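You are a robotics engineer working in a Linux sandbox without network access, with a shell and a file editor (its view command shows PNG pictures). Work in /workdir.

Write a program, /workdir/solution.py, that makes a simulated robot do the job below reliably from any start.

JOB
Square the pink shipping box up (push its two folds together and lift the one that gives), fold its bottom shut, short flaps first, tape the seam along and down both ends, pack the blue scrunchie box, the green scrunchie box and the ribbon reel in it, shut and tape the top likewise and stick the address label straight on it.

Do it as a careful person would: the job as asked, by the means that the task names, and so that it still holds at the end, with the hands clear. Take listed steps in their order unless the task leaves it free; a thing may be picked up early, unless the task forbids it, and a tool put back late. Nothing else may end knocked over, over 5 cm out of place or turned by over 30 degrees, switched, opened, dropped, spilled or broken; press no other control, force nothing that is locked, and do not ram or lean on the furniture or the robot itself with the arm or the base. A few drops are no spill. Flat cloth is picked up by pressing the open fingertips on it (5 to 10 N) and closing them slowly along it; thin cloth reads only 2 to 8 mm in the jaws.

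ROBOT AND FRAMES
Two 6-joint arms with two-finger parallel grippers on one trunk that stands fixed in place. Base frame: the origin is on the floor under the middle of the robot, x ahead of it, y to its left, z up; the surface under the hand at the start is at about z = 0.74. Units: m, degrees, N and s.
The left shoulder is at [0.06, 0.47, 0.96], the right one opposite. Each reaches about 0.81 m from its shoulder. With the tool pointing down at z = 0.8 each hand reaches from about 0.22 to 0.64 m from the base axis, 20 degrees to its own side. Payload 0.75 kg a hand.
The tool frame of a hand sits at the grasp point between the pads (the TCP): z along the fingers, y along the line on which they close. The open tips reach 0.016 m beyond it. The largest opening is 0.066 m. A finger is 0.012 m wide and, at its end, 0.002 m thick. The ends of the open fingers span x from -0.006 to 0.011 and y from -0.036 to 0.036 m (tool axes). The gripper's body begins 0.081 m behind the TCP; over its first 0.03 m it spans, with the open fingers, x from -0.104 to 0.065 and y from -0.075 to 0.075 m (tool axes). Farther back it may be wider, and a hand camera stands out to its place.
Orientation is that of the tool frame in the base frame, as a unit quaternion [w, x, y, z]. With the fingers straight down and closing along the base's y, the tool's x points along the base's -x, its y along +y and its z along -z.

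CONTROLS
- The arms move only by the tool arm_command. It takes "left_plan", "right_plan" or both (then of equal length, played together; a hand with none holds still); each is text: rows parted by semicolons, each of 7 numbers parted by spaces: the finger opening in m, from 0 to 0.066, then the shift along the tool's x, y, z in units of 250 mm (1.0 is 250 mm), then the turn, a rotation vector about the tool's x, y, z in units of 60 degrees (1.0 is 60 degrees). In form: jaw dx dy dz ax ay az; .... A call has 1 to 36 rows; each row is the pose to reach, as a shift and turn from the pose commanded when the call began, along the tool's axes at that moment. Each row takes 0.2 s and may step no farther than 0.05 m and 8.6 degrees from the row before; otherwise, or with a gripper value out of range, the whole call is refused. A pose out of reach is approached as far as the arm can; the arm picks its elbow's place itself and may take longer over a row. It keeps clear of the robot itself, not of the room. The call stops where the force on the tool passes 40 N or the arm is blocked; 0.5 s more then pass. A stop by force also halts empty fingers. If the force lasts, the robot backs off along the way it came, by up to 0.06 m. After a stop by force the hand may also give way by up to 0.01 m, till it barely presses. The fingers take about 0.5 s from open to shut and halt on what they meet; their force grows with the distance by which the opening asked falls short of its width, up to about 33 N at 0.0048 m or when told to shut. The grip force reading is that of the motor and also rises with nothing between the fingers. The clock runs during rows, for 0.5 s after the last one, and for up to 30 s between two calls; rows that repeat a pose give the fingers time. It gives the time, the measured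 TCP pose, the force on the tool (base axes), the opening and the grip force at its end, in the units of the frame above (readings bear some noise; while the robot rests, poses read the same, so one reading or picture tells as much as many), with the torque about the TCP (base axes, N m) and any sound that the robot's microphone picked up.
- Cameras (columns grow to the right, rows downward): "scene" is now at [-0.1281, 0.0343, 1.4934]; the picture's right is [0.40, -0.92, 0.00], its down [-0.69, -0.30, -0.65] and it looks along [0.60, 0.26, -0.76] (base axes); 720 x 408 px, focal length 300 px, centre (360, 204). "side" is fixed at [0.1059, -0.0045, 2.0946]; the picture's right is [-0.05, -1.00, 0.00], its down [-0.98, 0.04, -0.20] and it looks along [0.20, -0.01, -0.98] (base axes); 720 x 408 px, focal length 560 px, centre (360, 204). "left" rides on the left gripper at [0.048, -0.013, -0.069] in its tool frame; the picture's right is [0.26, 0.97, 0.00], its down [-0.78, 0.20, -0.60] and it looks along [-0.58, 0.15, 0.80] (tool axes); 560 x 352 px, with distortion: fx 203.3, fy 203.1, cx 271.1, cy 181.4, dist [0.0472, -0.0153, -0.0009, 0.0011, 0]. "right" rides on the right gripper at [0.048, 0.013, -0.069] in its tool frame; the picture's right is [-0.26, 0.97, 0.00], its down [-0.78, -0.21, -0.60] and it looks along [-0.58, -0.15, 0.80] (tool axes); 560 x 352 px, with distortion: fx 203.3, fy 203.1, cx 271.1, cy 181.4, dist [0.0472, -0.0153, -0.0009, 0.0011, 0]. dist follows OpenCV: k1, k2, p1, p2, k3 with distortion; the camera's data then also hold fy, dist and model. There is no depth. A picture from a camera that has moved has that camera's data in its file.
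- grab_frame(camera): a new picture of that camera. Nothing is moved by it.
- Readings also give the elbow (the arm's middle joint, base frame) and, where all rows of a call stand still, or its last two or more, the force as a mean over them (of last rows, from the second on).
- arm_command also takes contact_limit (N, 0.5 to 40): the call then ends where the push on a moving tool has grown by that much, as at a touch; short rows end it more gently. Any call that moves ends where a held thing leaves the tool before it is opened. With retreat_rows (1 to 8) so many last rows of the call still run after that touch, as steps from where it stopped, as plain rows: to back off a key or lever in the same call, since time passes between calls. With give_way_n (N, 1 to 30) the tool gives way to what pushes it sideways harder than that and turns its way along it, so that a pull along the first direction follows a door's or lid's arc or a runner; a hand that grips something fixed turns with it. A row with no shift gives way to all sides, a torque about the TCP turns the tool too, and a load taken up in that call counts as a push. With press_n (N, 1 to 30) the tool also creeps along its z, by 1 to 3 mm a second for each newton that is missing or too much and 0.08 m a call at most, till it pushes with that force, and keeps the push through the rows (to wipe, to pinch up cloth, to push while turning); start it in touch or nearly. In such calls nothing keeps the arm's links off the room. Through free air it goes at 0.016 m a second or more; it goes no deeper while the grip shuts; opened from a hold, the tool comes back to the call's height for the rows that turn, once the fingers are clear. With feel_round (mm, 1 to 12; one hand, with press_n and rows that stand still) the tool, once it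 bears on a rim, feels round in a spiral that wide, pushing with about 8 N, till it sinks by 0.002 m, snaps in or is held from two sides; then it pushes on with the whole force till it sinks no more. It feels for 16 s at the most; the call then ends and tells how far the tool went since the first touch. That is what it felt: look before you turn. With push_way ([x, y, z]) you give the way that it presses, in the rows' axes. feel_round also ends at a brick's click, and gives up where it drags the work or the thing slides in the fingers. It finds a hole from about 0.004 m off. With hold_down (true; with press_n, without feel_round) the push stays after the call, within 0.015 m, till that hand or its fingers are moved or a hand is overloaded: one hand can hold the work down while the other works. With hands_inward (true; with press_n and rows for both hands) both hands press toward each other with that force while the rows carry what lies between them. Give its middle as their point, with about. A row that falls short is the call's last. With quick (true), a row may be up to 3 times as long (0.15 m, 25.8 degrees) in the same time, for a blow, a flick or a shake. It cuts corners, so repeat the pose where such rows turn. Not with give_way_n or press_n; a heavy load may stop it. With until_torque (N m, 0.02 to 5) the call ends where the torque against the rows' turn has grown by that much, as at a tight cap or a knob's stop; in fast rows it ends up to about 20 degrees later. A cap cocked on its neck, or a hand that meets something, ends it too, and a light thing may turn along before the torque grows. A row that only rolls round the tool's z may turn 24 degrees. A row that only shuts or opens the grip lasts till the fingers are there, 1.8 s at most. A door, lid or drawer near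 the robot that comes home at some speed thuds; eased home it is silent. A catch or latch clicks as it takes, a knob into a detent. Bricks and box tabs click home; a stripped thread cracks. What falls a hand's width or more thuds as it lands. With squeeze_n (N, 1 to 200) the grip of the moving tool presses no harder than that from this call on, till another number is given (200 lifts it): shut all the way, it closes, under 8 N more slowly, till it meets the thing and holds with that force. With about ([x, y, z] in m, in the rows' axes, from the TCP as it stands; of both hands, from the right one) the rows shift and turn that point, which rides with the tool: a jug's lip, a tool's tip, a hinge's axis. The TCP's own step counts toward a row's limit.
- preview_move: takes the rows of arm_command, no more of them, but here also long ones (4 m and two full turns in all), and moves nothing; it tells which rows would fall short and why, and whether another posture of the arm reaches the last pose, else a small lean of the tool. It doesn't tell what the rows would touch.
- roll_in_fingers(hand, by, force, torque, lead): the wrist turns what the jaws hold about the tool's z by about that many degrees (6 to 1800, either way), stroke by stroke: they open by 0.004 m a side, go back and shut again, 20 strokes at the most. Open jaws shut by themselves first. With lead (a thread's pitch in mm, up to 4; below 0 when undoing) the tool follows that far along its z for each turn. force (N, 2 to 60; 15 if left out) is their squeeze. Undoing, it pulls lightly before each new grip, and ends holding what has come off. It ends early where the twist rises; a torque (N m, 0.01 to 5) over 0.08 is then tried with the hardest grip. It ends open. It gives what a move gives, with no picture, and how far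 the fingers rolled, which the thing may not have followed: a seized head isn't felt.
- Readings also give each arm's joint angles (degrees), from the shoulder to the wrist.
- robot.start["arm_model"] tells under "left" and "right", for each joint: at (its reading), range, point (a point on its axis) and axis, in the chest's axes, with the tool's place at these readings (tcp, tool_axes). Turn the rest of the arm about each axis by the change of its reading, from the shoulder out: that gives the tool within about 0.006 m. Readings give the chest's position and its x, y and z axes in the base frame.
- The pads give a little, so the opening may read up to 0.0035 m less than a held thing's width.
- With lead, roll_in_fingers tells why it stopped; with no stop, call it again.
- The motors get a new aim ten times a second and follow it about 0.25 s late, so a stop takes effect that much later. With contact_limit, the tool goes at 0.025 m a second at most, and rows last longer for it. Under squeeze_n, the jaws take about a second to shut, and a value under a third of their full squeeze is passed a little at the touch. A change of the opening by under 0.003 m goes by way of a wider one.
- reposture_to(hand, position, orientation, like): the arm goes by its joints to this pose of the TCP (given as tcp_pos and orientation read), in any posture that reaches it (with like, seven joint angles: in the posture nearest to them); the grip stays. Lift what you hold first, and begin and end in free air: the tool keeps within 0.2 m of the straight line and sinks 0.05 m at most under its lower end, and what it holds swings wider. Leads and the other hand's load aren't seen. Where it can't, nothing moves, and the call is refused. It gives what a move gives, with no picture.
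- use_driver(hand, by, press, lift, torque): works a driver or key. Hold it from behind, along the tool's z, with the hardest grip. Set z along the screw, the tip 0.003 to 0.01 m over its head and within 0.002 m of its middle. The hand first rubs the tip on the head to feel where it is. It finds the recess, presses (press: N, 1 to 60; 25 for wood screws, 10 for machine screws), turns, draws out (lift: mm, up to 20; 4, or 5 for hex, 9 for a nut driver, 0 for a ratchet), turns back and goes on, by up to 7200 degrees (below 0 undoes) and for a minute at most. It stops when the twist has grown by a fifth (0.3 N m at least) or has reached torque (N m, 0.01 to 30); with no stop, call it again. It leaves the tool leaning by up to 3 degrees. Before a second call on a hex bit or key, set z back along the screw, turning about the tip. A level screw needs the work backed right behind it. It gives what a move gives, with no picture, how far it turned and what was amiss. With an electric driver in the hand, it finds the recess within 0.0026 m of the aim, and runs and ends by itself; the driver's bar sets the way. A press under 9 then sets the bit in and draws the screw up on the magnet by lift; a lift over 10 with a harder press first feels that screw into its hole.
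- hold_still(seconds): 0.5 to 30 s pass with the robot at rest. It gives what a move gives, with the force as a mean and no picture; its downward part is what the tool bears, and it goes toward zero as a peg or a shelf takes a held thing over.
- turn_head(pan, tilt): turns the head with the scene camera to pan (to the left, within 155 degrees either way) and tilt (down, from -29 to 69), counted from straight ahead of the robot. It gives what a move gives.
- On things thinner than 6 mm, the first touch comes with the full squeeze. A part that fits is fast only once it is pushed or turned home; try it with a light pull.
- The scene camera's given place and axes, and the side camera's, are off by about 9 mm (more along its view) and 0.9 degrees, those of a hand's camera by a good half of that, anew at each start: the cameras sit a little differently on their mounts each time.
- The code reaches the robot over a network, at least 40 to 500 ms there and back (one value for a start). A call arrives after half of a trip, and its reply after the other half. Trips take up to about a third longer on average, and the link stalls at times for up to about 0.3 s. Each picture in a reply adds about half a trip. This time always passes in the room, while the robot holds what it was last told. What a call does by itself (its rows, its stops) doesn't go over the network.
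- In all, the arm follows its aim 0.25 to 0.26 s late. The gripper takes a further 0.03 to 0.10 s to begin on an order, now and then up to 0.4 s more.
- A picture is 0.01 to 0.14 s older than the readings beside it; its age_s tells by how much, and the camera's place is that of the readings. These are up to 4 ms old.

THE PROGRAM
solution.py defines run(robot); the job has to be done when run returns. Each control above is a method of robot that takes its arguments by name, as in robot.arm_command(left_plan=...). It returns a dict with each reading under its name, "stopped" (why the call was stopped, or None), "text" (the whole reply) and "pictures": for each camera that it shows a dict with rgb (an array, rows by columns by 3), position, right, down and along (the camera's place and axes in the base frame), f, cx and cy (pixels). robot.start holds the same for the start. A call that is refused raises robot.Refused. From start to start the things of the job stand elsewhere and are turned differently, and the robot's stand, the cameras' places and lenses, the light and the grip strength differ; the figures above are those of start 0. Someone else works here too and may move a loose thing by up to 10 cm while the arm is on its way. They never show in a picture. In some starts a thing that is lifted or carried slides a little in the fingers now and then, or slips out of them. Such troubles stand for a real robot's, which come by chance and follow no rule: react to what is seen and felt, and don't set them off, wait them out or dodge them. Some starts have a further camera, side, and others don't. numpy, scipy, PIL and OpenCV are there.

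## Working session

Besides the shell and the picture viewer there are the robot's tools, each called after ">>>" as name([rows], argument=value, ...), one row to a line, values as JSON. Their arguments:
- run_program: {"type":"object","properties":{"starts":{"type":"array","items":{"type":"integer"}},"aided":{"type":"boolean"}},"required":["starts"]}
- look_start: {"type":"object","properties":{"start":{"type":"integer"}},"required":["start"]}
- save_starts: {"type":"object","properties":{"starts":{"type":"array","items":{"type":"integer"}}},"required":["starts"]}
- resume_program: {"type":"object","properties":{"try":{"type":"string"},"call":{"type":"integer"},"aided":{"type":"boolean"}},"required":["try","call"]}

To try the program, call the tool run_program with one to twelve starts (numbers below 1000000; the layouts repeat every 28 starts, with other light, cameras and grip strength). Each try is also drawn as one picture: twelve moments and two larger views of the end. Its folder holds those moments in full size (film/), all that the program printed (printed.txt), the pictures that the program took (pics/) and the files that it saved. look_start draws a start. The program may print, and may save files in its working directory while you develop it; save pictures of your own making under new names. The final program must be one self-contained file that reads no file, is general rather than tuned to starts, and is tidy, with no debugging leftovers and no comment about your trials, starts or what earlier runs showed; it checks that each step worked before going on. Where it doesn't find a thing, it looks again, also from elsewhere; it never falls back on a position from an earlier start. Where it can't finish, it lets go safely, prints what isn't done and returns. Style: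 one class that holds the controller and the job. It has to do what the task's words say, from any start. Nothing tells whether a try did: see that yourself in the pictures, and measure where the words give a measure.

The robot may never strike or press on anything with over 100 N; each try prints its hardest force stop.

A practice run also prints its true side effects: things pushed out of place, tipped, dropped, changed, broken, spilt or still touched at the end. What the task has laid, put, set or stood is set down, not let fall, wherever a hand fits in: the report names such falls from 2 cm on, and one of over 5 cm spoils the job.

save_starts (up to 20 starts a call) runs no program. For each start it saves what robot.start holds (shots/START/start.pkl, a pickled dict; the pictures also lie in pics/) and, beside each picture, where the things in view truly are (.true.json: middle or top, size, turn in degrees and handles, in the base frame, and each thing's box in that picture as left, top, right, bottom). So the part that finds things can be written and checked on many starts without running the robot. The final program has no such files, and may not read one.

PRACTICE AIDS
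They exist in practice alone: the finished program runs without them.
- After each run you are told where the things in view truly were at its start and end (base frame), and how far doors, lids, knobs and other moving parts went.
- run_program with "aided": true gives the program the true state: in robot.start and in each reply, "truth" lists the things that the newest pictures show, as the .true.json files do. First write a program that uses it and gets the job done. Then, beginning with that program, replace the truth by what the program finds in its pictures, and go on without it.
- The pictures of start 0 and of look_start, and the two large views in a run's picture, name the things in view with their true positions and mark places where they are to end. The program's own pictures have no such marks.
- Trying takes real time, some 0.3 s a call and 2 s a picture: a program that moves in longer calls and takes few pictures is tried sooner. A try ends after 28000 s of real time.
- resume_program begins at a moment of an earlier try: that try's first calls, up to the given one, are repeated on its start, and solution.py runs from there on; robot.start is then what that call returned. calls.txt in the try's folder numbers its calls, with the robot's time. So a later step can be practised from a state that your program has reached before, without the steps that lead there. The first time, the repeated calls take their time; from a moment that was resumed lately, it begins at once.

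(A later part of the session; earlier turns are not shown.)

```bash
cd /workdir/dev; cat dbg.py; cat e51.py e44.py; cat p6_box.py
```

```text
import pickle, time, os, builtins
_LOG=[]
def log(*a):
    if not _LOG: _LOG.append(open('log.txt','w'))
    builtins.print(*a,file=_LOG[0],flush=True)
def f3(v): return '['+' '.join('%.3f'%x for x in v)+']'
def f1(v): return '['+' '.join('%.1f'%x for x in v)+']'
def f0(v): return '['+' '.join('%.0f'%x for x in v)+']'
class Counted:
    def __init__(s,r,n=0): s._r=r; s.n=n; s.start=r.start; s.Refused=r.Refused; s.truth=r.start.get('truth'); s.known={}; s.take(s.truth,0)
    def take(s,truth,t):
        for x in truth or []:
            k=x['name']
            if k=='scrunchie box':
                near=[n for n in s.known if n.startswith(k)]; 
                if len(near)<2 and all(np.linalg.norm(vec(*s.known[n]['centre'])-x['centre'])>0.02 for n in near): k+=str(len(near))
                else: k=min(near,key=lambda n:np.linalg.norm(vec(*s.known[n]['centre'])-x['centre']))
            s.known[k]=x|{'t':t}
    def __getattr__(s,k):
        f=getattr(s._r,k)
        def g(**kw):
            s.n+=1
            try: o=f(**kw); s.reply=o
            except s.Refused as ex: log('#%d REFUSED'%s.n,k,str(ex)[:200]); raise
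            if 'truth' in o: s.truth=o['truth']; s.take(s.truth,o.get('t'))
            return o
        return g
class Dev(Packer):
    verbose=False
    def send(s,rows,options):
        ok=Packer.send(s,rows,options); s.trace(rows[0],ok)
        with open('forces.pkl','ab') as f:
            for h in rows[0]: pickle.dump(dict(n=s.robot.n,h=h,ok=ok,sent=s.sent[h],q=s.read_joints(h),aim=s.joints[h],off=s.offset[h],way=s.way[h],F=s.last[h+'_wrist_force'],T=s.last[h+'_torque'],w=s.width(h),carried=s.carried[h]),f)
        return ok
    def trace(s,hs,ok=True):
        r=s.last
        extra=[l for l in r['text'].split('\n') if l and not l.startswith(('t:','left_','right_','chest','head','left joints','right joints','truth','stops so far'))]
        for h in hs if s.verbose or not ok else ():
            p,R=s.aim(h); p2,R2=s.here(h)
            log('#%d t%.0f'%(s.robot.n,r['t']),h[0],f3(p),'e',f1((p2-p)*1e3),f1(turn_of(R2@R.T)),'F',f0(r[h+'_wrist_force']),'w%.1f'%(1e3*r[h+'_gripper_width']),'q',f0(s.read_joints(h)))
        if extra and not (len(extra)==1 and 'heard: rip' in extra[0] and 'thud' not in extra[0]): log('   #%d >>'%s.robot.n,' | '.join(extra)[:200])
    def look(s,camera):
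        v=Packer.look(s,camera)
        pickle.dump(dict(name=camera,pic=s.robot.reply['pictures'][camera],joints=v.joints,error=s.error[camera].copy(),grey=v.grey,truth=s.robot.truth,known=s.robot.known,t=s.last['t'],things=dict(s.things),box=s.box,tools={h:s.here(h) for h in HANDS}),open('view_%03d_%s.pkl'%(s.robot.n,camera),'wb'))
        return v
    def snap(s,*cams):
        for c in cams: r=s.robot.grab_frame(camera=c)
    def T(s,name):
        l=[t for t in s.robot.truth or [] if t['name']==name]; return l[0] if l else None
    def info(s,tag='',cam=None):
        if cam: s.snap(cam)
        o=[]
        for t in s.robot.truth or []:
            n=t['name']
            if n=='pink shipping box': o.append('BOX %s yaw %s tilt %s'%(f3(t['centre']),t['yaw'],t['tilt']))
            elif n.startswith('pink') and 'now' in t: o.append('%s=%g'%(n.split()[3][0].upper()+n.split()[4][0],t['now']+0.0)) if abs(t['now'])>0.15 and n[-9:] not in('back wall','ight wall') else None
        log('   #%d'%s.robot.n,tag,' '.join(sorted(o,key=lambda x:(len(x)<12,x[1],x))))
    def note(s,tag):
        s.info('%s t%.0f short %s %s'%(tag,s.last['t'],f0(s.short('left')*1e3),f0(s.short('right')*1e3)))
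    def save(s,name,text=''):
        while os.path.exists('ck_%s.pkl'%name) and not DRY: name+='x'
        log('==',name,'call',s.robot.n,text)
        pickle.dump((s.robot.n,{k:v for k,v in s.__dict__.items() if k not in('robot','last')}|{'_truth':s.robot.truth,'_known':s.robot.known}),open('ck_%s.pkl'%name,'wb'))
    def err(s,*names):
        K=s.robot.known; o=[]
        for n in names or s.things:
            p=s.things[n]
            c=[t for k,t in K.items() if k.startswith({'flat box':'pink shipping box','reel':'ribbon reel','gun':'red tape gun','label':'address label'}.get(n,'scrunchie box')) and (n!='flat box' or k=='pink shipping box')]
            if not c: continue
            t=min(c,key=lambda t:np.linalg.norm(vec(*t['centre'][:2])-p[:2])); q=vec(*t['centre'][:2])+(0.075*heading(t['yaw'])[:2] if n=='flat box' else 0)
            o.append('%s %s %.1f'%(n,f0(1e3*(p[:2]-q)),0 if n=='reel' else wrap(p[2]-t['yaw'],90)))
        log('   ERR',' | '.join(o))
    def remove(s,name,*a):
        log('remove',name,f3(s.things[name]),a[0],a[1][1:],f3(a[2]),'t%.0f'%s.last['t']); Packer.remove(s,name,*a)
    def confirm(s,name,view):
        ok=Packer.confirm(s,name,view); ok or log('confirm',name,ok); return ok
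    def see_box(s,shape,guess,spread,cameras=('scene',)):
        V=[]; lk=s.look; s.look=lambda c:V.append(lk(c)) or V[-1]
        try: x=Packer.see_box(s,shape,guess,spread,cameras)
        finally: del s.look
        _,sd,ag=fit([(v,pink,shape) for v in V],x,spread,(2,))
        s.info('box %s %s ag %s'%(f3(x[:2]),f1(x[2:]),f0(ag*100))); return x
    def tbox(s):
        b=s.T('pink shipping box')
        if not b: return None
        return vec(*b['centre'])+(-1 if s.upright else 1)*0.0765*heading(b['yaw']+90),heading(b['yaw']),heading(b['yaw']+90),b['yaw']
    def gun_note(s,slip,agree,placed):
        g=s.T('red tape gun'); c,e,n=s.frame(); F=np.array([e,n,UP])
        log('   gun slip %.1f'%slip[0],f0(1e3*slip[1:]),'ag',f0(100*agree),g and ('model-true %s fit-true %s tilt %s'%(*(f0(1e3*F@(placed(vec(0,0,.769),x)-g['centre'])) for x in(0*slip,slip)),g['tilt'])))
    def roll_note(s):
        c,e,n=s.frame(); F=np.array([e,n,UP]); at=lambda P:F@(P[0]+P[1]@s.contact['right']-c-0.003*UP); t=s.tbox()
        log('   #%d roll aim'%s.robot.n,f0(1e3*at(s.aim('right'))[::2]),'at',f0(1e3*at(s.here('right'))),'w%.1f'%(1e3*s.width('right')),'F',f0(F@s.last['right_wrist_force']),'L',f0(1e3*F@s.short('left')),'%.0f'%s.last['left_wrist_force'][2],t and 'box %s %.0f'%(f0(1e3*F[:2]@(t[0]-c)),t[3]),s.gun_off(F),' '.join(re.findall(r'heard:(.*)',s.last['text'])).replace('rip,','r').replace('rip','r'))
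    def gun_off(s,F):
        g=s.T('red tape gun'); p,R=s.here('right')
        return g and 'g'+f0(1e3*F@(vec(*g['centre'])-p-R@(s.contact['right']+s.gun_axes@(vec(0,0,.769)-ROLLER))))
    def G(s,tag=''):
        g=s.T('red tape gun'); t=s.tbox(); c,e,n=s.frame(); P=s.here('right'); m=np.array([e,n,UP])@(P[0]+P[1]@s.contact['right']-c-0.003*UP); o=''
        if g and t and g.get('handles'):
            F=np.array([t[1],t[2],UP]); ctr=F@(vec(*g['centre'])-t[0]*(1,1,0)-s.rim()*UP-0.003*UP); d=F@(vec(*g['centre'])-g['handles'][0])
            lean=np.degrees(np.arctan2(d[0],-d[2]))-10.8; u=vec(sin(lean),0,-cos(lean)); v=vec(cos(lean),0,sin(lean)); um=np.array([e,n,UP])@P[1]@s.gun_axes[:,0]
            o='true %s lean %.1f (hand %.1f) yaw %.0f tilt %d box %.0f'%(f0(1e3*(ctr+0.141*u-0.051*v)),lean,np.degrees(np.arctan2(um[0],-um[2])),g['yaw']-t[3],g['tilt'],1e3*e@(t[0]-c))
        log('   #%d'%s.robot.n,tag,'at',f0(1e3*m[::2]),o,'w%.1f'%(1e3*s.width('right')),'gf%.0f'%s.last['right_grip_force'],'Fe%.0f'%(e@s.last['right_wrist_force']),' '.join(re.findall(r'heard:(.*)',s.last['text'])).replace('rip,','r').replace('rip','r'))
    def tape_note(s,parts):
        n=s.frame()[2]; log('   tape',*('%s %s'%(k,''.join('%d'%min(9,10*v.share(amber,np.array([p+a*n for a in(-.005,0,.005)])).mean()) for p in l)) for k,(v,l) in parts.items()))
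    def items_note(s):
        t=s.tbox()
        if t: log('   items',*('%s %s %.0f/%.0f'%(x['name'][:3],f0(1e3*np.array([t[1],t[2],UP])@(x['centre']-t[0]*(1,1,0))),wrap(x['yaw']-t[3]-90,180),x['tilt']) for x in s.robot.truth if x['name'] in('scrunchie box','ribbon reel') and np.linalg.norm(x['centre']-t[0])<0.12))
    def label_note(s,tag):
        t=s.T('address label'); u=s.T('label feeder'); b=s.tbox()
        log('   #%d'%s.robot.n,tag,'e',f0(1e3*s.short('left')),'w%.1f'%(1e3*s.width('left')),t and (t['centre'],wrap(t['yaw']+90,180),t['tilt'],t['foot_top_z']),u and (u['centre'][:2],u['yaw']),b and b[3])
    def persist(s,step,hands=HANDS,tries=4):
        def logged(k):
            try: return step(k)
            except Failed as ex:
                import traceback; log('FAILED #%d t%.0f'%(s.robot.n,s.last['t']),ex,' < '.join('%s:%d'%(f.name,f.lineno) for f in traceback.extract_tb(ex.__traceback__)[:0:-1][:3])); s.snap('scene')
                if DRY: raise RuntimeError
                raise
        return Packer.persist(s,logged,hands,min(tries,TRIES))
    def do(s,a=0,b=99):
        if not a: s.last=s.robot.turn_head(pan=-5,tilt=52); s.park(*HANDS)
        for k,(name,step) in list(enumerate(s.steps()))[a:b]:
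            s.persist(step); s.save('s%d'%(k+1),'%s t%.0f'%(name,s.last['t']))
            if not k: s.err()
TRIES=3
def begin(robot,ck=None):
    s=Dev(Counted(robot))
    if ck:
        n,d=pickle.load(open('/workdir/runs/%s/ck_%s.pkl'%ck,'rb')); s.robot.n=n; s.__dict__.update(d); s.flaps=vec(*s.flaps); s.robot.known=d['_known']|s.robot.known
    return s

DRY=bool(os.environ.get('DRY'))
if DRY:
    Dev.sees_flat=lambda s,h:True; Dev.see_box=lambda s,sh,g,*a:vec(*g); Dev.calibrate=lambda s,k:s.take_stock(); Dev.confirm=lambda s,n,v:True
    Dev.clasp=lambda s,h,a,b:s.grip(h,0) or True; Dev.carry=lambda s,h,n,t,w,**o:s.go(**{h:w},**o)
    _sv=Packer.survey; Dev.survey=lambda s,*n,**k:_sv(s,*n) if not s.things else None
    _k=[0]
    def _span(s): _k[0]+=1; return 0.3-0.006*_k[0] if 'flat box' in s.things else 0.217
    Dev.span=_span; _tm=Packer.tape_missing; Dev.tape_missing=lambda s:_tm(s) and []; _ib=Packer.in_box; Dev.in_box=lambda s,n:_ib(s,n) or True
    Dev.see_label=lambda s,m,a,b:(m,s.box[2],0); Dev.see_held_gun=lambda s:None; _sh=Packer.short; Dev.short=lambda s,h:_sh(s,h)*(s.force[h] is FREE or not s.force[h].any())
    _sd=Packer.send
    def _send(s,rows,o):
        for h in rows[0]:
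            worst=min((s.room(h,*forward(h,r[h][1]),r[h][3],('box','flat box','table')),i) for i,r in enumerate(rows))
            if worst[0]<0.002:
                import inspect; p,R=forward(h,rows[worst[1]][h][1]); W=s.walls; near=min(W,key=lambda k:1 if k in('box','flat box','table') else min(gap_to(w,p+hand_points(h,rows[worst[1]][h][3])@R.T).min() for w in W[k]))
                log('TIGHT',h,near,'%.0f'%(1e3*worst[0]),f3(p),[f.function for f in inspect.stack()[2:7] if f.function not in('go','move','travel','both','logged','persist')])
        return _sd(s,rows,o)
    Dev.send=_send

def run(robot):
    import traceback
    try: main(robot)
    except Exception as ex:
        if DRY: raise
        log('CRASH',repr(ex),' < '.join('%s:%d'%(f.name,f.lineno) for f in traceback.extract_tb(ex.__traceback__)[::-1]))
def main(robot):
    global GUN_PITCH
    s=begin(robot,('083_start7','t0')); s.roll_note=lambda:None; wall=END+0.005; push=9
    def wall1(combos):
        s.roll((END + 0.031, 0.03, 10), (END + 0.025, -0.045, 10), speed=0.08); s.learn('right'); s.G('free')
        for lean,d in combos:
            s.roll((END+0.02,-0.045,lean),(wall-d,-0.045,lean),(wall-d,-0.045,lean,-push),(wall-d,-0.025,lean,-push)); s.G('w1 %d %.0f'%(lean,1e3*d))
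            s.roll((wall-d,-0.004,lean,-push),(END+0.025,-0.004,lean),(END+0.025,-0.045,10)); s.G('   out')
    wall1([(10,0),(10,0.01),(10,0.02),(3,0.01),(3,0.025)])
    s.roll((END+0.025,0.016,10),(END + 0.004, 0.016, 10), (END - 0.008, 0.015, 11), (END - 0.01, 0.007, 13, 0, push), (0.024, 0.006, 20, 0, push)); s.G('top')
    c, e, n = s.frame()
    slant = tool(0.65 * e - 0.55 * n - 0.52 * UP, x=-UP); spot = c - 0.05 * e + 0.056 * n + 0.003 * UP - slant @ TIP
    s.shift("left", 0.04 * UP); s.go(left=[(spot + 0.035 * UP, slant, 0.0)]); s.go(left=[(spot + 0.012 * UP,), (spot,), (spot, None, None, -20 * UP)], speed=0.05)
    s.see_standing(); top=0.006
    s.roll((-0.06, top - 0.002, 25, 0, push), (-END + 0.004, top - 0.003, 28, 0, push)); s.G('edge')
    s.roll((-END - 0.012, top - 0.001, 28, 0, 4), (-END - 0.03, 0.006, 32), (-END - 0.028, -0.004, 48), (-END - 0.027, -0.016, 52)); s.G('free')
    for a,b,d in ((54,61,-0.006),(62,67,0),(68,70,0),(68,70,0.008),(54,61,0.008)):
        s.roll((-END-0.025,-0.017,a),(-wall - 0.005+d, -0.017, a), (-wall - 0.005+d, -0.017, a, push)); s.G('w2 %d %.0f'%(a,1e3*d))
        s.roll((-wall - 0.003+d, -0.03, (a+b)/2, push), (-wall - 0.002+d, -0.044, b, push)); s.G('   down')
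        s.roll((-END-0.025,-0.044,b),(-END-0.027,-0.016,54))
    s.roll((-END - 0.04, -0.015, 35), (-END - 0.035, 0.04, 20)); s.roll((0, 0.06, 20), (0.1, 0.06, 10), speed=0.08)
    for pitch,grip in ((55,(-0.040,-0.017,0.759)),(47,(-0.043,-0.017,0.759))):
        s.return_gun(); GUN_PITCH=pitch; GUN_GRIP[:]=grip; s.take_gun(0); log('regrip',pitch,grip)
        s.bring(right=s.gun_pose(END + 0.03, 0.055, 10), raised=True); s.see_held_gun(); s.see_standing()
        wall1([(10,0),(10,0.01)]); s.roll((END + 0.031, 0.05, 10),speed=0.08)
    s.snap('scene')
def main(robot): begin(robot).do()

    # ------------------------------------------------------------------ squaring, folding and turning the box

    def short_flap_grips(self, place, over=0.0):
        """Poses of both hands on the upright short flaps of the box as it stands upside down."""
        c, e, t = vec(*place[:2], 0.962 + over), heading(place[2]), heading(place[2] + place[3])
        lean = np.interp(place[3], (27, 100), (20, 0))
        return (c - LONG / 2 * e, tool(sin(lean) * t - cos(lean) * UP, x=-t)), (c + LONG / 2 * e, tool(-UP, x=-t))

    def square(self, attempt):
        """Takes the box by its short flaps and bends its walls so far past square that they spring back to it."""
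        if attempt:
            self.see_standing(doubt=2)
        self.jaw.update(left=0.03, right=0.03)
        self.bring(*self.short_flap_grips(self.box, 0.065))
        self.see_standing("scene", *HANDS)
        was = self.box
        self.both([self.short_flap_grips(was, over) for over in (0.05, 0)], speed=0.08)
        self.both([[(None, None, 0.0)] * 2] * 3)
        self.note("gripped %.1f %.1f" % (1e3 * self.width("left"), 1e3 * self.width("right")))
        if not all(0.001 < self.width(hand) < 0.008 for hand in HANDS):
            raise Failed("the fingers missed the short flaps")
        places = [vec(*(was[:3] + min(1, 1.5 * part) * (SQUARE_PLACE - was[:3])), was[3] + part * (148 - was[3])) for part in np.linspace(0, 1, 7)]
        bent = self.both([self.short_flap_grips(place) for place in places[1:]], turn=30)
        if bent:
            self.wait(2.5 + 8 * attempt)
            self.note("bent")
            self.set_box((*SQUARE_PLACE, 90))
            self.both([self.short_flap_grips((*SQUARE_PLACE, angle)) for angle in (120, 93)], turn=30)
        self.both([[(None, None, 0.03)] * 2] * 3 + [[(self.aim(hand)[0] + 0.06 * UP,) for hand in HANDS]])
        self.see_standing("scene", *HANDS, doubt=2)
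        if abs(self.box[3] - 90) > 5:
            raise Failed("the box is not square")

    def fold_short_flaps(self, seconds):
        """Bends both short flaps far into the box and holds them there, so that they stay down."""
        def poses(angle, radius, gap=0.0, push=0.0):
            c, e, n = self.frame()
            pair = []
            for inward in (e, -e):
                lean = np.interp(angle, (90, 150), (25, 8))
                R = tool(sin(lean) * inward - cos(lean) * UP, x=-n)
                along, out = cos(angle) * UP + sin(angle) * inward, sin(angle) * UP - cos(angle) * inward
                tip = c - CARD * UP - 0.104 * inward + radius * along + (0.005 + gap) * out
                pair.append((tip - R @ TIP, R, 0.0, -push * out))
            return pair

        self.jaw.update(left=0.0, right=0.0)
        self.bring(*poses(0, 0.115, 0.02))
        self.both([poses(0, 0.095, 0.018), poses(0, 0.045, 0.014), poses(0, 0.045)])
        angles = np.linspace(18, 134 if self.upright else 143, 8)
        folded = self.both([poses(angle, np.interp(angle, (90, 143), (0.045, 0.04)), 0, 4) for angle in angles], speed=0.1)
        self.note("bent")
        if folded:
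            self.wait(seconds)
            self.both([poses(110, 0.045), poses(85, 0.045), poses(70, 0.045, 0.02)], speed=0.1)
        self.flaps[1::2] = 80
        e = self.frame()[1]
        self.go(**{hand: (self.aim(hand)[0] + 0.06 * UP + 0.05 * MIRROR[hand] * e, None, None, FREE) for hand in HANDS})
        self.note("short flaps")
        if not folded:
            raise Failed("the short flaps do not fold")

    def long_flap_grip(self, side, angle, back=0.0):
        """Pose of the left hand on the end of the far (side 1) or near (-1) long flap, folded in by angle."""
        c, e, n = self.frame()
        out = cos(angle) * UP - side * sin(angle) * n
        R = tool(cos(20) * e - sin(20) * out, x=-out)
        return c + side * SHORT / 2 * n - 0.085 * e + 0.048 * out - back * R[:, 2] - 0.002 * UP, R

    def take_long_flap(self, side):
        angle = self.flaps[1 + side]
        self.go(left=[(*self.long_flap_grip(side, angle, 0.05), 0.046 if angle else 0.03), self.long_flap_grip(side, angle)], speed=0.08)
        if not self.clasp("left", 0.001, 0.008):
            raise Failed("the fingers missed a long flap")

    def turn_long_flap(self, side):
        """Folds the held flap most of the way; if it jams, takes it back."""
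        for angles in (np.maximum((15, 30), self.flaps[1 + side]), (45, 60, 73)):
            if not self.go(left=[self.long_flap_grip(side, angle) for angle in angles], turn=25) or np.linalg.norm(self.short("left")) > 0.02:
                self.note("jam")
                self.go(left=[self.long_flap_grip(side, self.flaps[1 + side])], turn=25)
                raise Failed("a long flap jams")
            self.note("long %d w%.1f" % (angles[-1], 1e3 * self.width("left")))
        self.flaps[1 + side] = 38

    def shut(self, attempt):
        """Folds the short flaps, then the long ones, and leaves the left hand holding them down."""
        if attempt:
            self.see_standing(doubt=2)
        self.fold_short_flaps(24 if self.upright or attempt else 16)
        self.save("g%d" % self.upright)
        p, R = self.long_flap_grip(1, self.flaps[2], 0.07)
        self.park("right")
        self.jaw.update(left=0.03, right=OPEN)
        self.bring(left=(p + 0.03 * UP, R), raised=True)
        self.see_standing()
        self.take_long_flap(1)
        self.set_box((*TAPING_PLACE, self.box[3]))
        self.carry("left", "box", 0.001, [self.long_flap_grip(1, self.flaps[2])], speed=0.06, turn=15)
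        c, e, n = self.frame()
        level = tool(-UP, x=n)
        self.bring(right=(c + 0.05 * n + 0.14 * UP, level))
        self.see_standing("scene", "right")
        c, e, n = self.frame()
        spot = c - 0.035 * n - level @ TIP
        self.go(right=[(spot + 0.11 * UP,), (spot + 0.04 * UP,)], speed=0.1)
        self.learn("right")
        self.go(right=[(spot - self.short("right") * (1, 1, 0) - 0.009 * UP,)], speed=0.05)
        self.note("pressed")
        self.turn_long_flap(1)
        beyond = spot + 0.04 * e + 0.065 * n
        self.go(right=[(spot + 0.045 * UP,), (beyond + 0.045 * UP,), (beyond + 0.02 * UP,)], speed=0.1)
        self.go(left=[(None, None, 0.012)] * 2 + [self.long_flap_grip(1, 73, 0.06)], speed=0.1)
        self.go(left=[(*self.long_flap_grip(-1, self.flaps[0], 0.07), 0.03)], right=[(beyond - 0.001 * UP,)])
        self.take_long_flap(-1)
        self.turn_long_flap(-1)
        self.wait(4)
        self.go(left=[self.long_flap_grip(-1, 57), self.long_flap_grip(-1, 40), (None, None, 0.016), (None, None, 0.016),
                      self.long_flap_grip(-1, 40, 0.06)], turn=30)
        hold, slant = self.seam_hold()
        self.go(left=[(hold - 0.07 * e - 0.025 * n + 0.075 * UP, slant, OPEN), (hold - 0.025 * n + 0.07 * UP,)])
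        self.go(left=[(hold - 0.014 * n + 0.04 * UP,), (hold + 0.012 * UP,), (hold,), (hold, None, None, -10 * UP)], speed=0.06)
        self.go(right=[(beyond + 0.04 * UP,), (beyond + 0.08 * UP + 0.05 * e - 0.03 * n, tool(-UP, x=n + 0.6 * e))])
        self.note("held")
        if abs(self.short("left")[2]) > 0.012:
            raise Failed("the long flaps do not lie shut")
        self.flaps[:] = 90
        self.set_box(self.box)

    def seam_hold(self):
        """Pose of the open left hand with a fingertip on each shut long flap."""
        c, e, _ = self.frame()
        R = tool(cos(20) * e - sin(20) * UP, x=-UP)
        return c - 0.06 * e + 0.007 * UP - R @ TIP, R

    def turn_over(self, attempt):
        """Takes the box between both hands by its ends and stands it on its taped bottom."""
        def poses(middle, yaw, roll, gap=-0.002, push=11):
            e, down = heading(yaw), sin(roll) * heading(yaw + 90) - cos(roll) * UP
            pitch = (28 if roll < 90 else 40) * cos(roll)
            axes = [tool(cos(pitch) * inward + sin(pitch) * down, x=down) for inward in (e, -e)]
            return [(middle - (END + 0.0055 * abs(sin(pitch)) + gap) * inward - R @ TIP, R, OPEN, push * inward) for inward, R in zip((e, -e), axes)]

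        def carry(way, **options):
            if not self.both(way, **options) or self.span() < LONG - 0.006:
                raise Failed("the box did not stay between the hands")
            self.note("carried %.0f" % (1e3 * self.span()))

        self.see_standing()
        self.jaw.update(dict.fromkeys(HANDS, OPEN))
        self.bring(*poses(self.frame()[0] - 0.02 * UP, self.box[2], 0, 0.05, 0), raised=True)
        self.see_standing()
        start, yaw = self.frame()[0] - 0.062 * UP, self.box[2]
        self.both([poses(start, yaw, 0, gap, 0) for gap in (0.03, 0.012)], speed=0.08)
        self.learn(*HANDS)
        carry([poses(start, yaw, 0, 0, 0), poses(start, yaw, 0), poses(start + 0.02 * UP, yaw, 0)], speed=0.04)
        high, end = vec(0.36, -0.12, 0.92), vec(*PACKING_PLACE[:2], TABLE + 0.065)
        carry([poses(high, -80, roll) for roll in range(0, 181, 10)] + [poses(end + 0.025 * UP, PACKING_PLACE[2], 180)], speed=0.08, turn=30)
        carry([poses(end - 0.003 * UP, PACKING_PLACE[2], 180)], speed=0.03)
        self.both([poses(end + over * UP, PACKING_PLACE[2], 180, gap, 0) for over, gap in ((0, 0.003), (0, 0.02), (0.08, 0.06))], speed=0.06)
        self.upright, self.flaps[:] = True, 0
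        self.set_box((*PACKING_PLACE, self.box[3]))
        self.park(*HANDS)
        self.see_standing(doubt=1.5)
```

```bash
cd /workdir/dev; cat p8_pack.py; cat w4.py w5.py v20.py v0.py | head -120
```

```text
    # ------------------------------------------------------------------ packing and labelling

    def in_box(self, name):
        """Looks into the box; true if the item is there."""
        c, e, n = self.frame()
        self.bring(left=(c - 0.02 * e - 0.02 * n + 0.13 * UP, tool(0.3 * e - UP, x=-n)))
        spots = [c + along * e + across * n - 0.05 * UP for along, across in product(np.arange(-0.1, 0.1, 0.004), np.arange(-0.07, 0.07, 0.004))]
        area = self.look("left").share(THINGS[name][4][0][0], np.array(spots)).sum() * 0.004**2
        self.note("area %.1f" % (1e4 * area))
        return area > 0.0005

    def lower_into_box(self, name):
        """Sets the held item in its place: the scrunchie boxes side by side, the reel on them between the short flaps."""
        along, across, floor, tilt = {"blue box": (0.04, 0.011, 0.748, 15), "green box": (-0.028, 0.011, 0.748, -7), "reel": (0, 0.025, 0.782, 4)}[name]

        def poses():
            c, e, n = self.frame()
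            (p, R), (_, steep) = (self.item_grip(name, c + along * e + across * n, self.box[2] - 90, PACKING, angle) for angle in (tilt, tilt + 15))
            p = p + (floor - TABLE + 0.0007 * abs(tilt)) * UP
            return (vec(*p[:2], 0.97), steep), (vec(*p[:2], 0.9), R), (p + 0.02 * UP, R), (p, R)

        self.bring(left=poses()[0])
        self.see_standing()
        high, inside, low, down = poses()
        self.carry("left", name, 0.02, [high, inside], speed=0.06)
        self.learn("left")
        self.carry("left", name, 0.02, [low, down], speed=0.04)
        self.note("down")
        self.grip("left", 0.061)
        self.carried["left"] = None
        self.go(left=[inside, high], speed=0.08)

    def pack(self, name, attempt):
        if attempt:
            self.see_standing()
            if self.in_box(name):
                return
        self.park("left")
        self.survey(name)
        if not self.item_grips("left", name, self.things[name], [PACKING], -0.005):
            plan = self.plan_removal(name, 0.054)
            if plan:
                self.remove(name, *plan)
        was = self.things[name]
        grips = self.item_grips("left", name, was, [PACKING], -0.005)
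        if not grips:
            raise Failed(f"the {name} lies where it cannot be taken for packing")
        self.take_item("left", name, grips[0][1])
        try:
            self.lower_into_box(name)
        finally:
            if self.carried["left"] and self.width("left") > 0.02:
                self.set_down("left", name, was, grips[0][1])
        if not self.in_box(name):
            raise Failed(f"the {name} is not in the box")
        self.items_note()

    def label_grip(self, middle, yaw, hold, back=0.0, roll=0.0):
        """Pose of the left hand on the near edge of a label that lies there. hold gives the side on which
        it is pinched, how steeply the fingers point down, and how far they are swung round."""
        side, pitch, swing = hold
        ahead, aside = heading(yaw), side * heading(yaw + 90)
        R = tool(cos(pitch) * ahead - sin(pitch) * UP, x=aside) @ rz(roll) @ ry(swing)
        return middle - (PINCH[0] + back) * ahead + PINCH[1] * aside - R @ TIP, R

    def take_label(self, attempt):
        """Pinches the label's free edge and rocks it loose from its feeder; gives the hold (see label_grip)."""
        self.survey("label")
        seen = self.things["label"]
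        self.jaw["left"] = 0.02
        self.bring(left=(vec(*seen[:2], 0.9) - 0.085 * heading(seen[2]), tool(0.2 * heading(seen[2]) - UP, x=-heading(seen[2]))))
        if not self.confirm("label", self.look("left")):
            raise Failed("the label is no longer where it was")
        self.err("label")
        middle, yaw = vec(*self.things["label"][:2], 0.8155), self.things["label"][2]

        def room(hold):
            way = [self.label_grip(middle, yaw, hold, back, roll) for back, roll in ((0.035, 0), (0, 0), (0, 20), (0, -20))]
            return min(self.fits("left", way, ignore=["label"], stretch=0.59), 0.01)

        hold = max(((side, pitch, swing) for swing in (0, 15, -15, 30, -30) for pitch in (15, 25) for side in (1, -1)), key=room)
        log('hold',hold,room(hold))
        self.bring(left=self.label_grip(middle + 0.03 * UP, yaw, hold, 0.05))
        self.go(left=[self.label_grip(middle, yaw, hold, 0.035)], speed=0.08)
        self.learn("left")
        self.go(left=[self.label_grip(middle, yaw, hold)], speed=0.05)
        self.grip("left", 0)
        self.label_note("shut")
        for roll in (12, -12, 20, -20, 30, -30):
            self.go(left=[self.label_grip(middle, yaw, hold, roll=roll)], speed=0.04, turn=15)
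            self.label_note("rolled %d" % roll)
            self.go(left=[self.label_grip(middle, yaw, hold)], speed=0.04, turn=15)
            self.label_note("back")
            level = self.tip("left")[2]
            self.go(left=[self.label_grip(middle + 0.007 * UP, yaw, hold)], speed=0.04)
            self.label_note("lifted %.1f" % (1e3 * (self.tip("left")[2] - level)))
            if self.tip("left")[2] > level + 0.003:
                p, R = self.aim("left")
                self.carried["left"] = 0.0, TIP, (brick(*middle[:2], yaw, 0.06, 0.076, 0, middle[2]) - p) @ R
                self.go(left=[self.label_grip(middle + 0.03 * UP, yaw, hold), self.label_grip(middle + 0.07 * UP, yaw, hold, 0.05)], speed=0.06)
                return hold
            self.go(left=[self.label_grip(middle, yaw, hold)], speed=0.04)
        self.go(left=[(None, None, 0.02)] * 3 + [self.label_grip(middle, yaw, hold, 0.04)], speed=0.05)
        raise Failed("the label does not come off its feeder")

    def see_label(self, middle, near, far):
        """Measures with the right hand's camera a label that is about here and along the box (see bent_label).
        Gives its middle, its yaw and the rise of its far part, or None."""
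        view = self.look("right")
        fits = [fit([(view, white, lambda x: bent_label(x[:3], x[3], near, x[4]))], (*middle, self.box[2] + turn, rise),
                    (0.006, 0.006, 0.002, 8, 1 + np.ptp(far) / 3), (20, 12, 6, 3, 2)) for turn, rise in product((0, -15, 15), far)]
        x, _, agree = max(fits, key=lambda result: result[2][0])
        self.label_note("seen %s %s %.2f" % (f3(x[:3]), f1(x[3:]), agree[0]))
        return (x[:3], *x[3:]) if agree[0] > 0.3 else None

    def stick_label(self, attempt):
        """Lays the label square on the near flap and presses it down."""
        side, _, swing = self.take_label(attempt)
        hold = side, 45, swing
        self.save("l")
        self.see_standing()
        c, e, n = self.frame()
        middle, yaw = c - 0.033 * n + CARD * UP, self.box[2]
        lookout = middle + 0.085 * e + 0.1 * UP, tool(-0.15 * e - UP, x=e), OPEN
        self.jaw["right"] = OPEN
        self.bring(left=self.label_grip(middle + 0.07 * UP, yaw, hold))
        self.go(left=[self.label_grip(middle + 0.03 * UP, yaw, hold)], speed=0.08)
        self.learn("left")
        self.bring(right=lookout)
        held = middle + 0.027 * UP + self.short("left")
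        seen = self.see_label(held, 45, (-25, 0, 25))
        if not seen and self.width("left") < 0.00015:
            raise Failed("the label is not in the fingers")
        seen = seen or (held, yaw, 0)
        turn = yaw - seen[1]
        aim = middle - rz(turn) @ (seen[0] - held) * (1, 1, 0)
        drawn = 0.04 * (1 - cos(min(seen[2], 0))) * e
        self.go(left=[self.label_grip(aim + over * UP + part * drawn, yaw + turn, hold) for over, part in ((0.022, 1), (0.012, 0.4), (0.003, 0))], speed=0.03)
        self.label_note("laid")
        slant = tool(-0.7 * e - UP, x=e)

        def tip(along, over, jaw=None, push=0):
            return middle + along * e + (0.002 + over) * UP - slant @ TIP, slant, jaw, -push * UP

        def press(along, jaw):
            return [tip(along, 0.008, jaw), tip(along, 0), tip(along, 0, push=10), tip(along, 0, push=10), tip(along, 0), tip(along, 0.008)]

        self.go(right=[tip(0.035, 0.04, 0.048), *press(0.02, 0.048), *press(0.004, 0.048)[:4]], speed=0.06)
        self.label_note("pressed")
        self.grip("left", 0.008)
        p, R = self.aim("left")
        back = self.label_grip(aim, yaw + turn, (side, 45, 0))[1][:, 2]
        self.go(left=[(p + 0.002 * UP - 0.03 * back,), (p + 0.02 * UP - 0.1 * back,)], speed=0.03)
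        self.carried["left"] = None
        self.label_note("let go")
        self.park("left")
        self.go(right=[tip(0.004, 0), tip(0.004, 0.005), tip(-0.02, 0.005), *press(-0.02, 0.048)[1:]], speed=0.06)
        self.label_note("smoothed")
        self.go(right=[tip(-0.02, 0.012, 0.0)] + [(None,)] * 3 + [row for along in (-0.02, 0, 0.02) for row in press(along, 0.0)], speed=0.06)
        self.go(right=[lookout])
        seen = self.see_label(middle, 0, (0,))
        self.park("right")
        if not seen or abs(seen[1] - self.box[2]) > 8:
            raise Spoilt("the label is not seen to sit straight on the box")
from v20 import *
exec('class P2(Packer):\n'+open('p7_tape.py').read())
s=mk(7); s.__class__=P2
def chk(pitch,spots,rim,yaw=-67,place=TAPING_PLACE):
    s.upright=rim<0.9; s.flaps[:]=90; s.box=vec(*place[:2],yaw,90)
    u=heading(0); R=tool(cos(pitch)*u-sin(pitch)*UP,x=-u); s.gun_axes=R.T@ry(3); s.contact['right']=s.gun_axes@(ROLLER-GUN_GRIP)
    o=[]
    for sp in spots:
        p,R,_,_=s.gun_pose(*sp); q=inverse('right',p,R,vec(0,0,0,0,-1e6,0)); w=(R@s.gun_axes)[:,2]; t=wrap(bearing(w)-(yaw-90))
        o.append('%d:%s'%(sp[2],'X' if q is None else 't%d,%d,%d,%d,%d'%(round(t),q[2],q[3],q[4],q[5])))
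    return ' '.join(o)
if __name__=='__main__':
  for pitch in (55,45):
    for rim in (.912,.838):
        print(pitch,rim,'w1',chk(pitch,[(END-0.008,-0.04,l) for l in(10,0,-10,-20)]+[(END-0.008,0.015,10)],rim))
        print(pitch,rim,'w2',chk(pitch,[(-END-0.03,0.006,32),(-END-0.03,-0.004,48)]+[(-END-0.005,-0.017,l) for l in(54,62,70)]+[(-END-0.005,-0.044,l) for l in(61,70)],rim))
from v0 import *
def held():
    out=[]
    for k in (1,3,4,5,6,7,8,10,13,14,16):
        for v in load('083_start%d'%k,'*scene'):
            g=named(v.d['truth'],'red tape gun')
            if g and g[0]['centre'][2]>0.95: v.k=k; v.g=g[0]; out.append(v)
    return out
if __name__=='__main__':
    V=held(); ims=[]
    for v in V:
        if (v.k,v.n) in[(7,153),(7,162),(5,138),(4,139)] or v.k==10 and 270<v.n<284 or v.k==4 and v.n<142:
            c=v.project(vec(*v.g['centre'])); ims.append(draw(v,None,k=2,box=(c[0]-60,max(0,c[1]-75),c[0]+60,c[1]+75))); print(v.k,v.n,v.g['tilt'])
    tile(ims,4)
from v0 import *
from layouts import things
exec(open('p2_ctl.py').read()+open('p3_look.py').read()+open('p4_items.py').read()+open('p5_open.py').read())
exec(open('v11.py').read().split('\n',3)[3].split("if __name__")[0])
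def lg(place,ahead=-0.014,aside=0.0127,over=0,roll=0,swing=0,pitch=15,sx=1):
    f,s=heading(place[2]),heading(place[2]+90)
    R=tool(cos(pitch)*f-sin(pitch)*UP,x=sx*s)@rz(roll)@ry(swing)
    return vec(*place[:2],0.8155+over)+ahead*f+aside*s-R@TIP,R
import os
if not os.path.exists('../tmp/setups.pkl'):
    D={}
    for i in range(28):
        s=setup(i); D[i]=(s.things,s.walls,s.edges,s.leaflet)
    pickle.dump(D,open('../tmp/setups.pkl','wb'))
D=pickle.load(open('../tmp/setups.pkl','rb'))
def mk(i):
    class R: start=pickle.load(open(f'../shots/{i}/start.pkl','rb'))
    s=Packer(R); s.things,s.walls,s.edges,s.leaflet=[x.copy() if hasattr(x,'copy') else x for x in D[i]]; return s
if __name__=='__main__':
  for i in range(28):
    s=mk(i); L=s.things['label']
    def F(sw,**k): return 1e3*max(-.099,s.fits('left',[lg(L,a,roll=r,swing=sw,**k) for a,r in((-.05,0),(-.014,0),(-.014,20),(-.014,-20))],False,0.02,['label'],0.59))
    fresh=F(0)
    for n in (*ITEMS,'flat box'): del s.walls[n]
    s.upright=True; s.flaps=(90,)*4; s.set_box((*TAPING_PLACE,90))
    q=inverse('left',*lg(L))
    print(i,'%.2f %.2f %3.0f'%tuple(L),'fresh %.0f'%fresh,[int(F(sw)) for sw in(-30,-15,0,15,30)],q is not None and q.round())
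import sys,pickle,glob,json,time; sys.path.insert(0,'/workdir')
exec(open('/workdir/dev/p0_head.py').read()); exec(open('/workdir/dev/p1_see.py').read())
np.set_printoptions(precision=2,suppress=True,linewidth=170)
def draw(v,solids,seen=None,k=2,box=None):
    im=cv2.resize(np.clip(v.rgb[...,::-1],0,255).astype(np.uint8),None,fx=k,fy=k,interpolation=cv2.INTER_CUBIC)
    P=lambda p:(int(round((p[0]+.5)*k-.5)),int(round((p[1]+.5)*k-.5)))
    if solids:
        for p in v.outline(solids)[1]: cv2.circle(im,P(p),1,(255,255,0),-1)
    if seen is not None:
        for p in seen[1]: cv2.circle(im,P(p),1,(0,0,255),-1)
    if box: im=im[int(box[1]*k):int(box[3]*k),int(box[0]*k):int(box[2]*k)]
    return im
def tile(ims,cols,out='/workdir/tmp/a.png'):
    h=max(i.shape[0] for i in ims);w=max(i.shape[1] for i in ims); rows=(len(ims)+cols-1)//cols
    M=np.zeros((rows*h,cols*w,3),np.uint8)
    for n,i in enumerate(ims): M[n//cols*h:n//cols*h+i.shape[0],n%cols*w:n%cols*w+i.shape[1]]=i
    cv2.imwrite(out,M)
def load(run,pat='*'):
    V=[]
    for f in sorted(glob.glob('/workdir/runs/%s/view_%s.pkl'%(run,pat))):
        d=pickle.load(open(f,'rb')); v=View(d['name'],d['pic'],d['joints']); v.correct(d['error']); v.grey=d['grey']; v.d=d; v.n=int(f.split('view_')[1][:3]); V.append(v)
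    return V
def named(tr,n): return [t for t in tr if t['name']==n]
```

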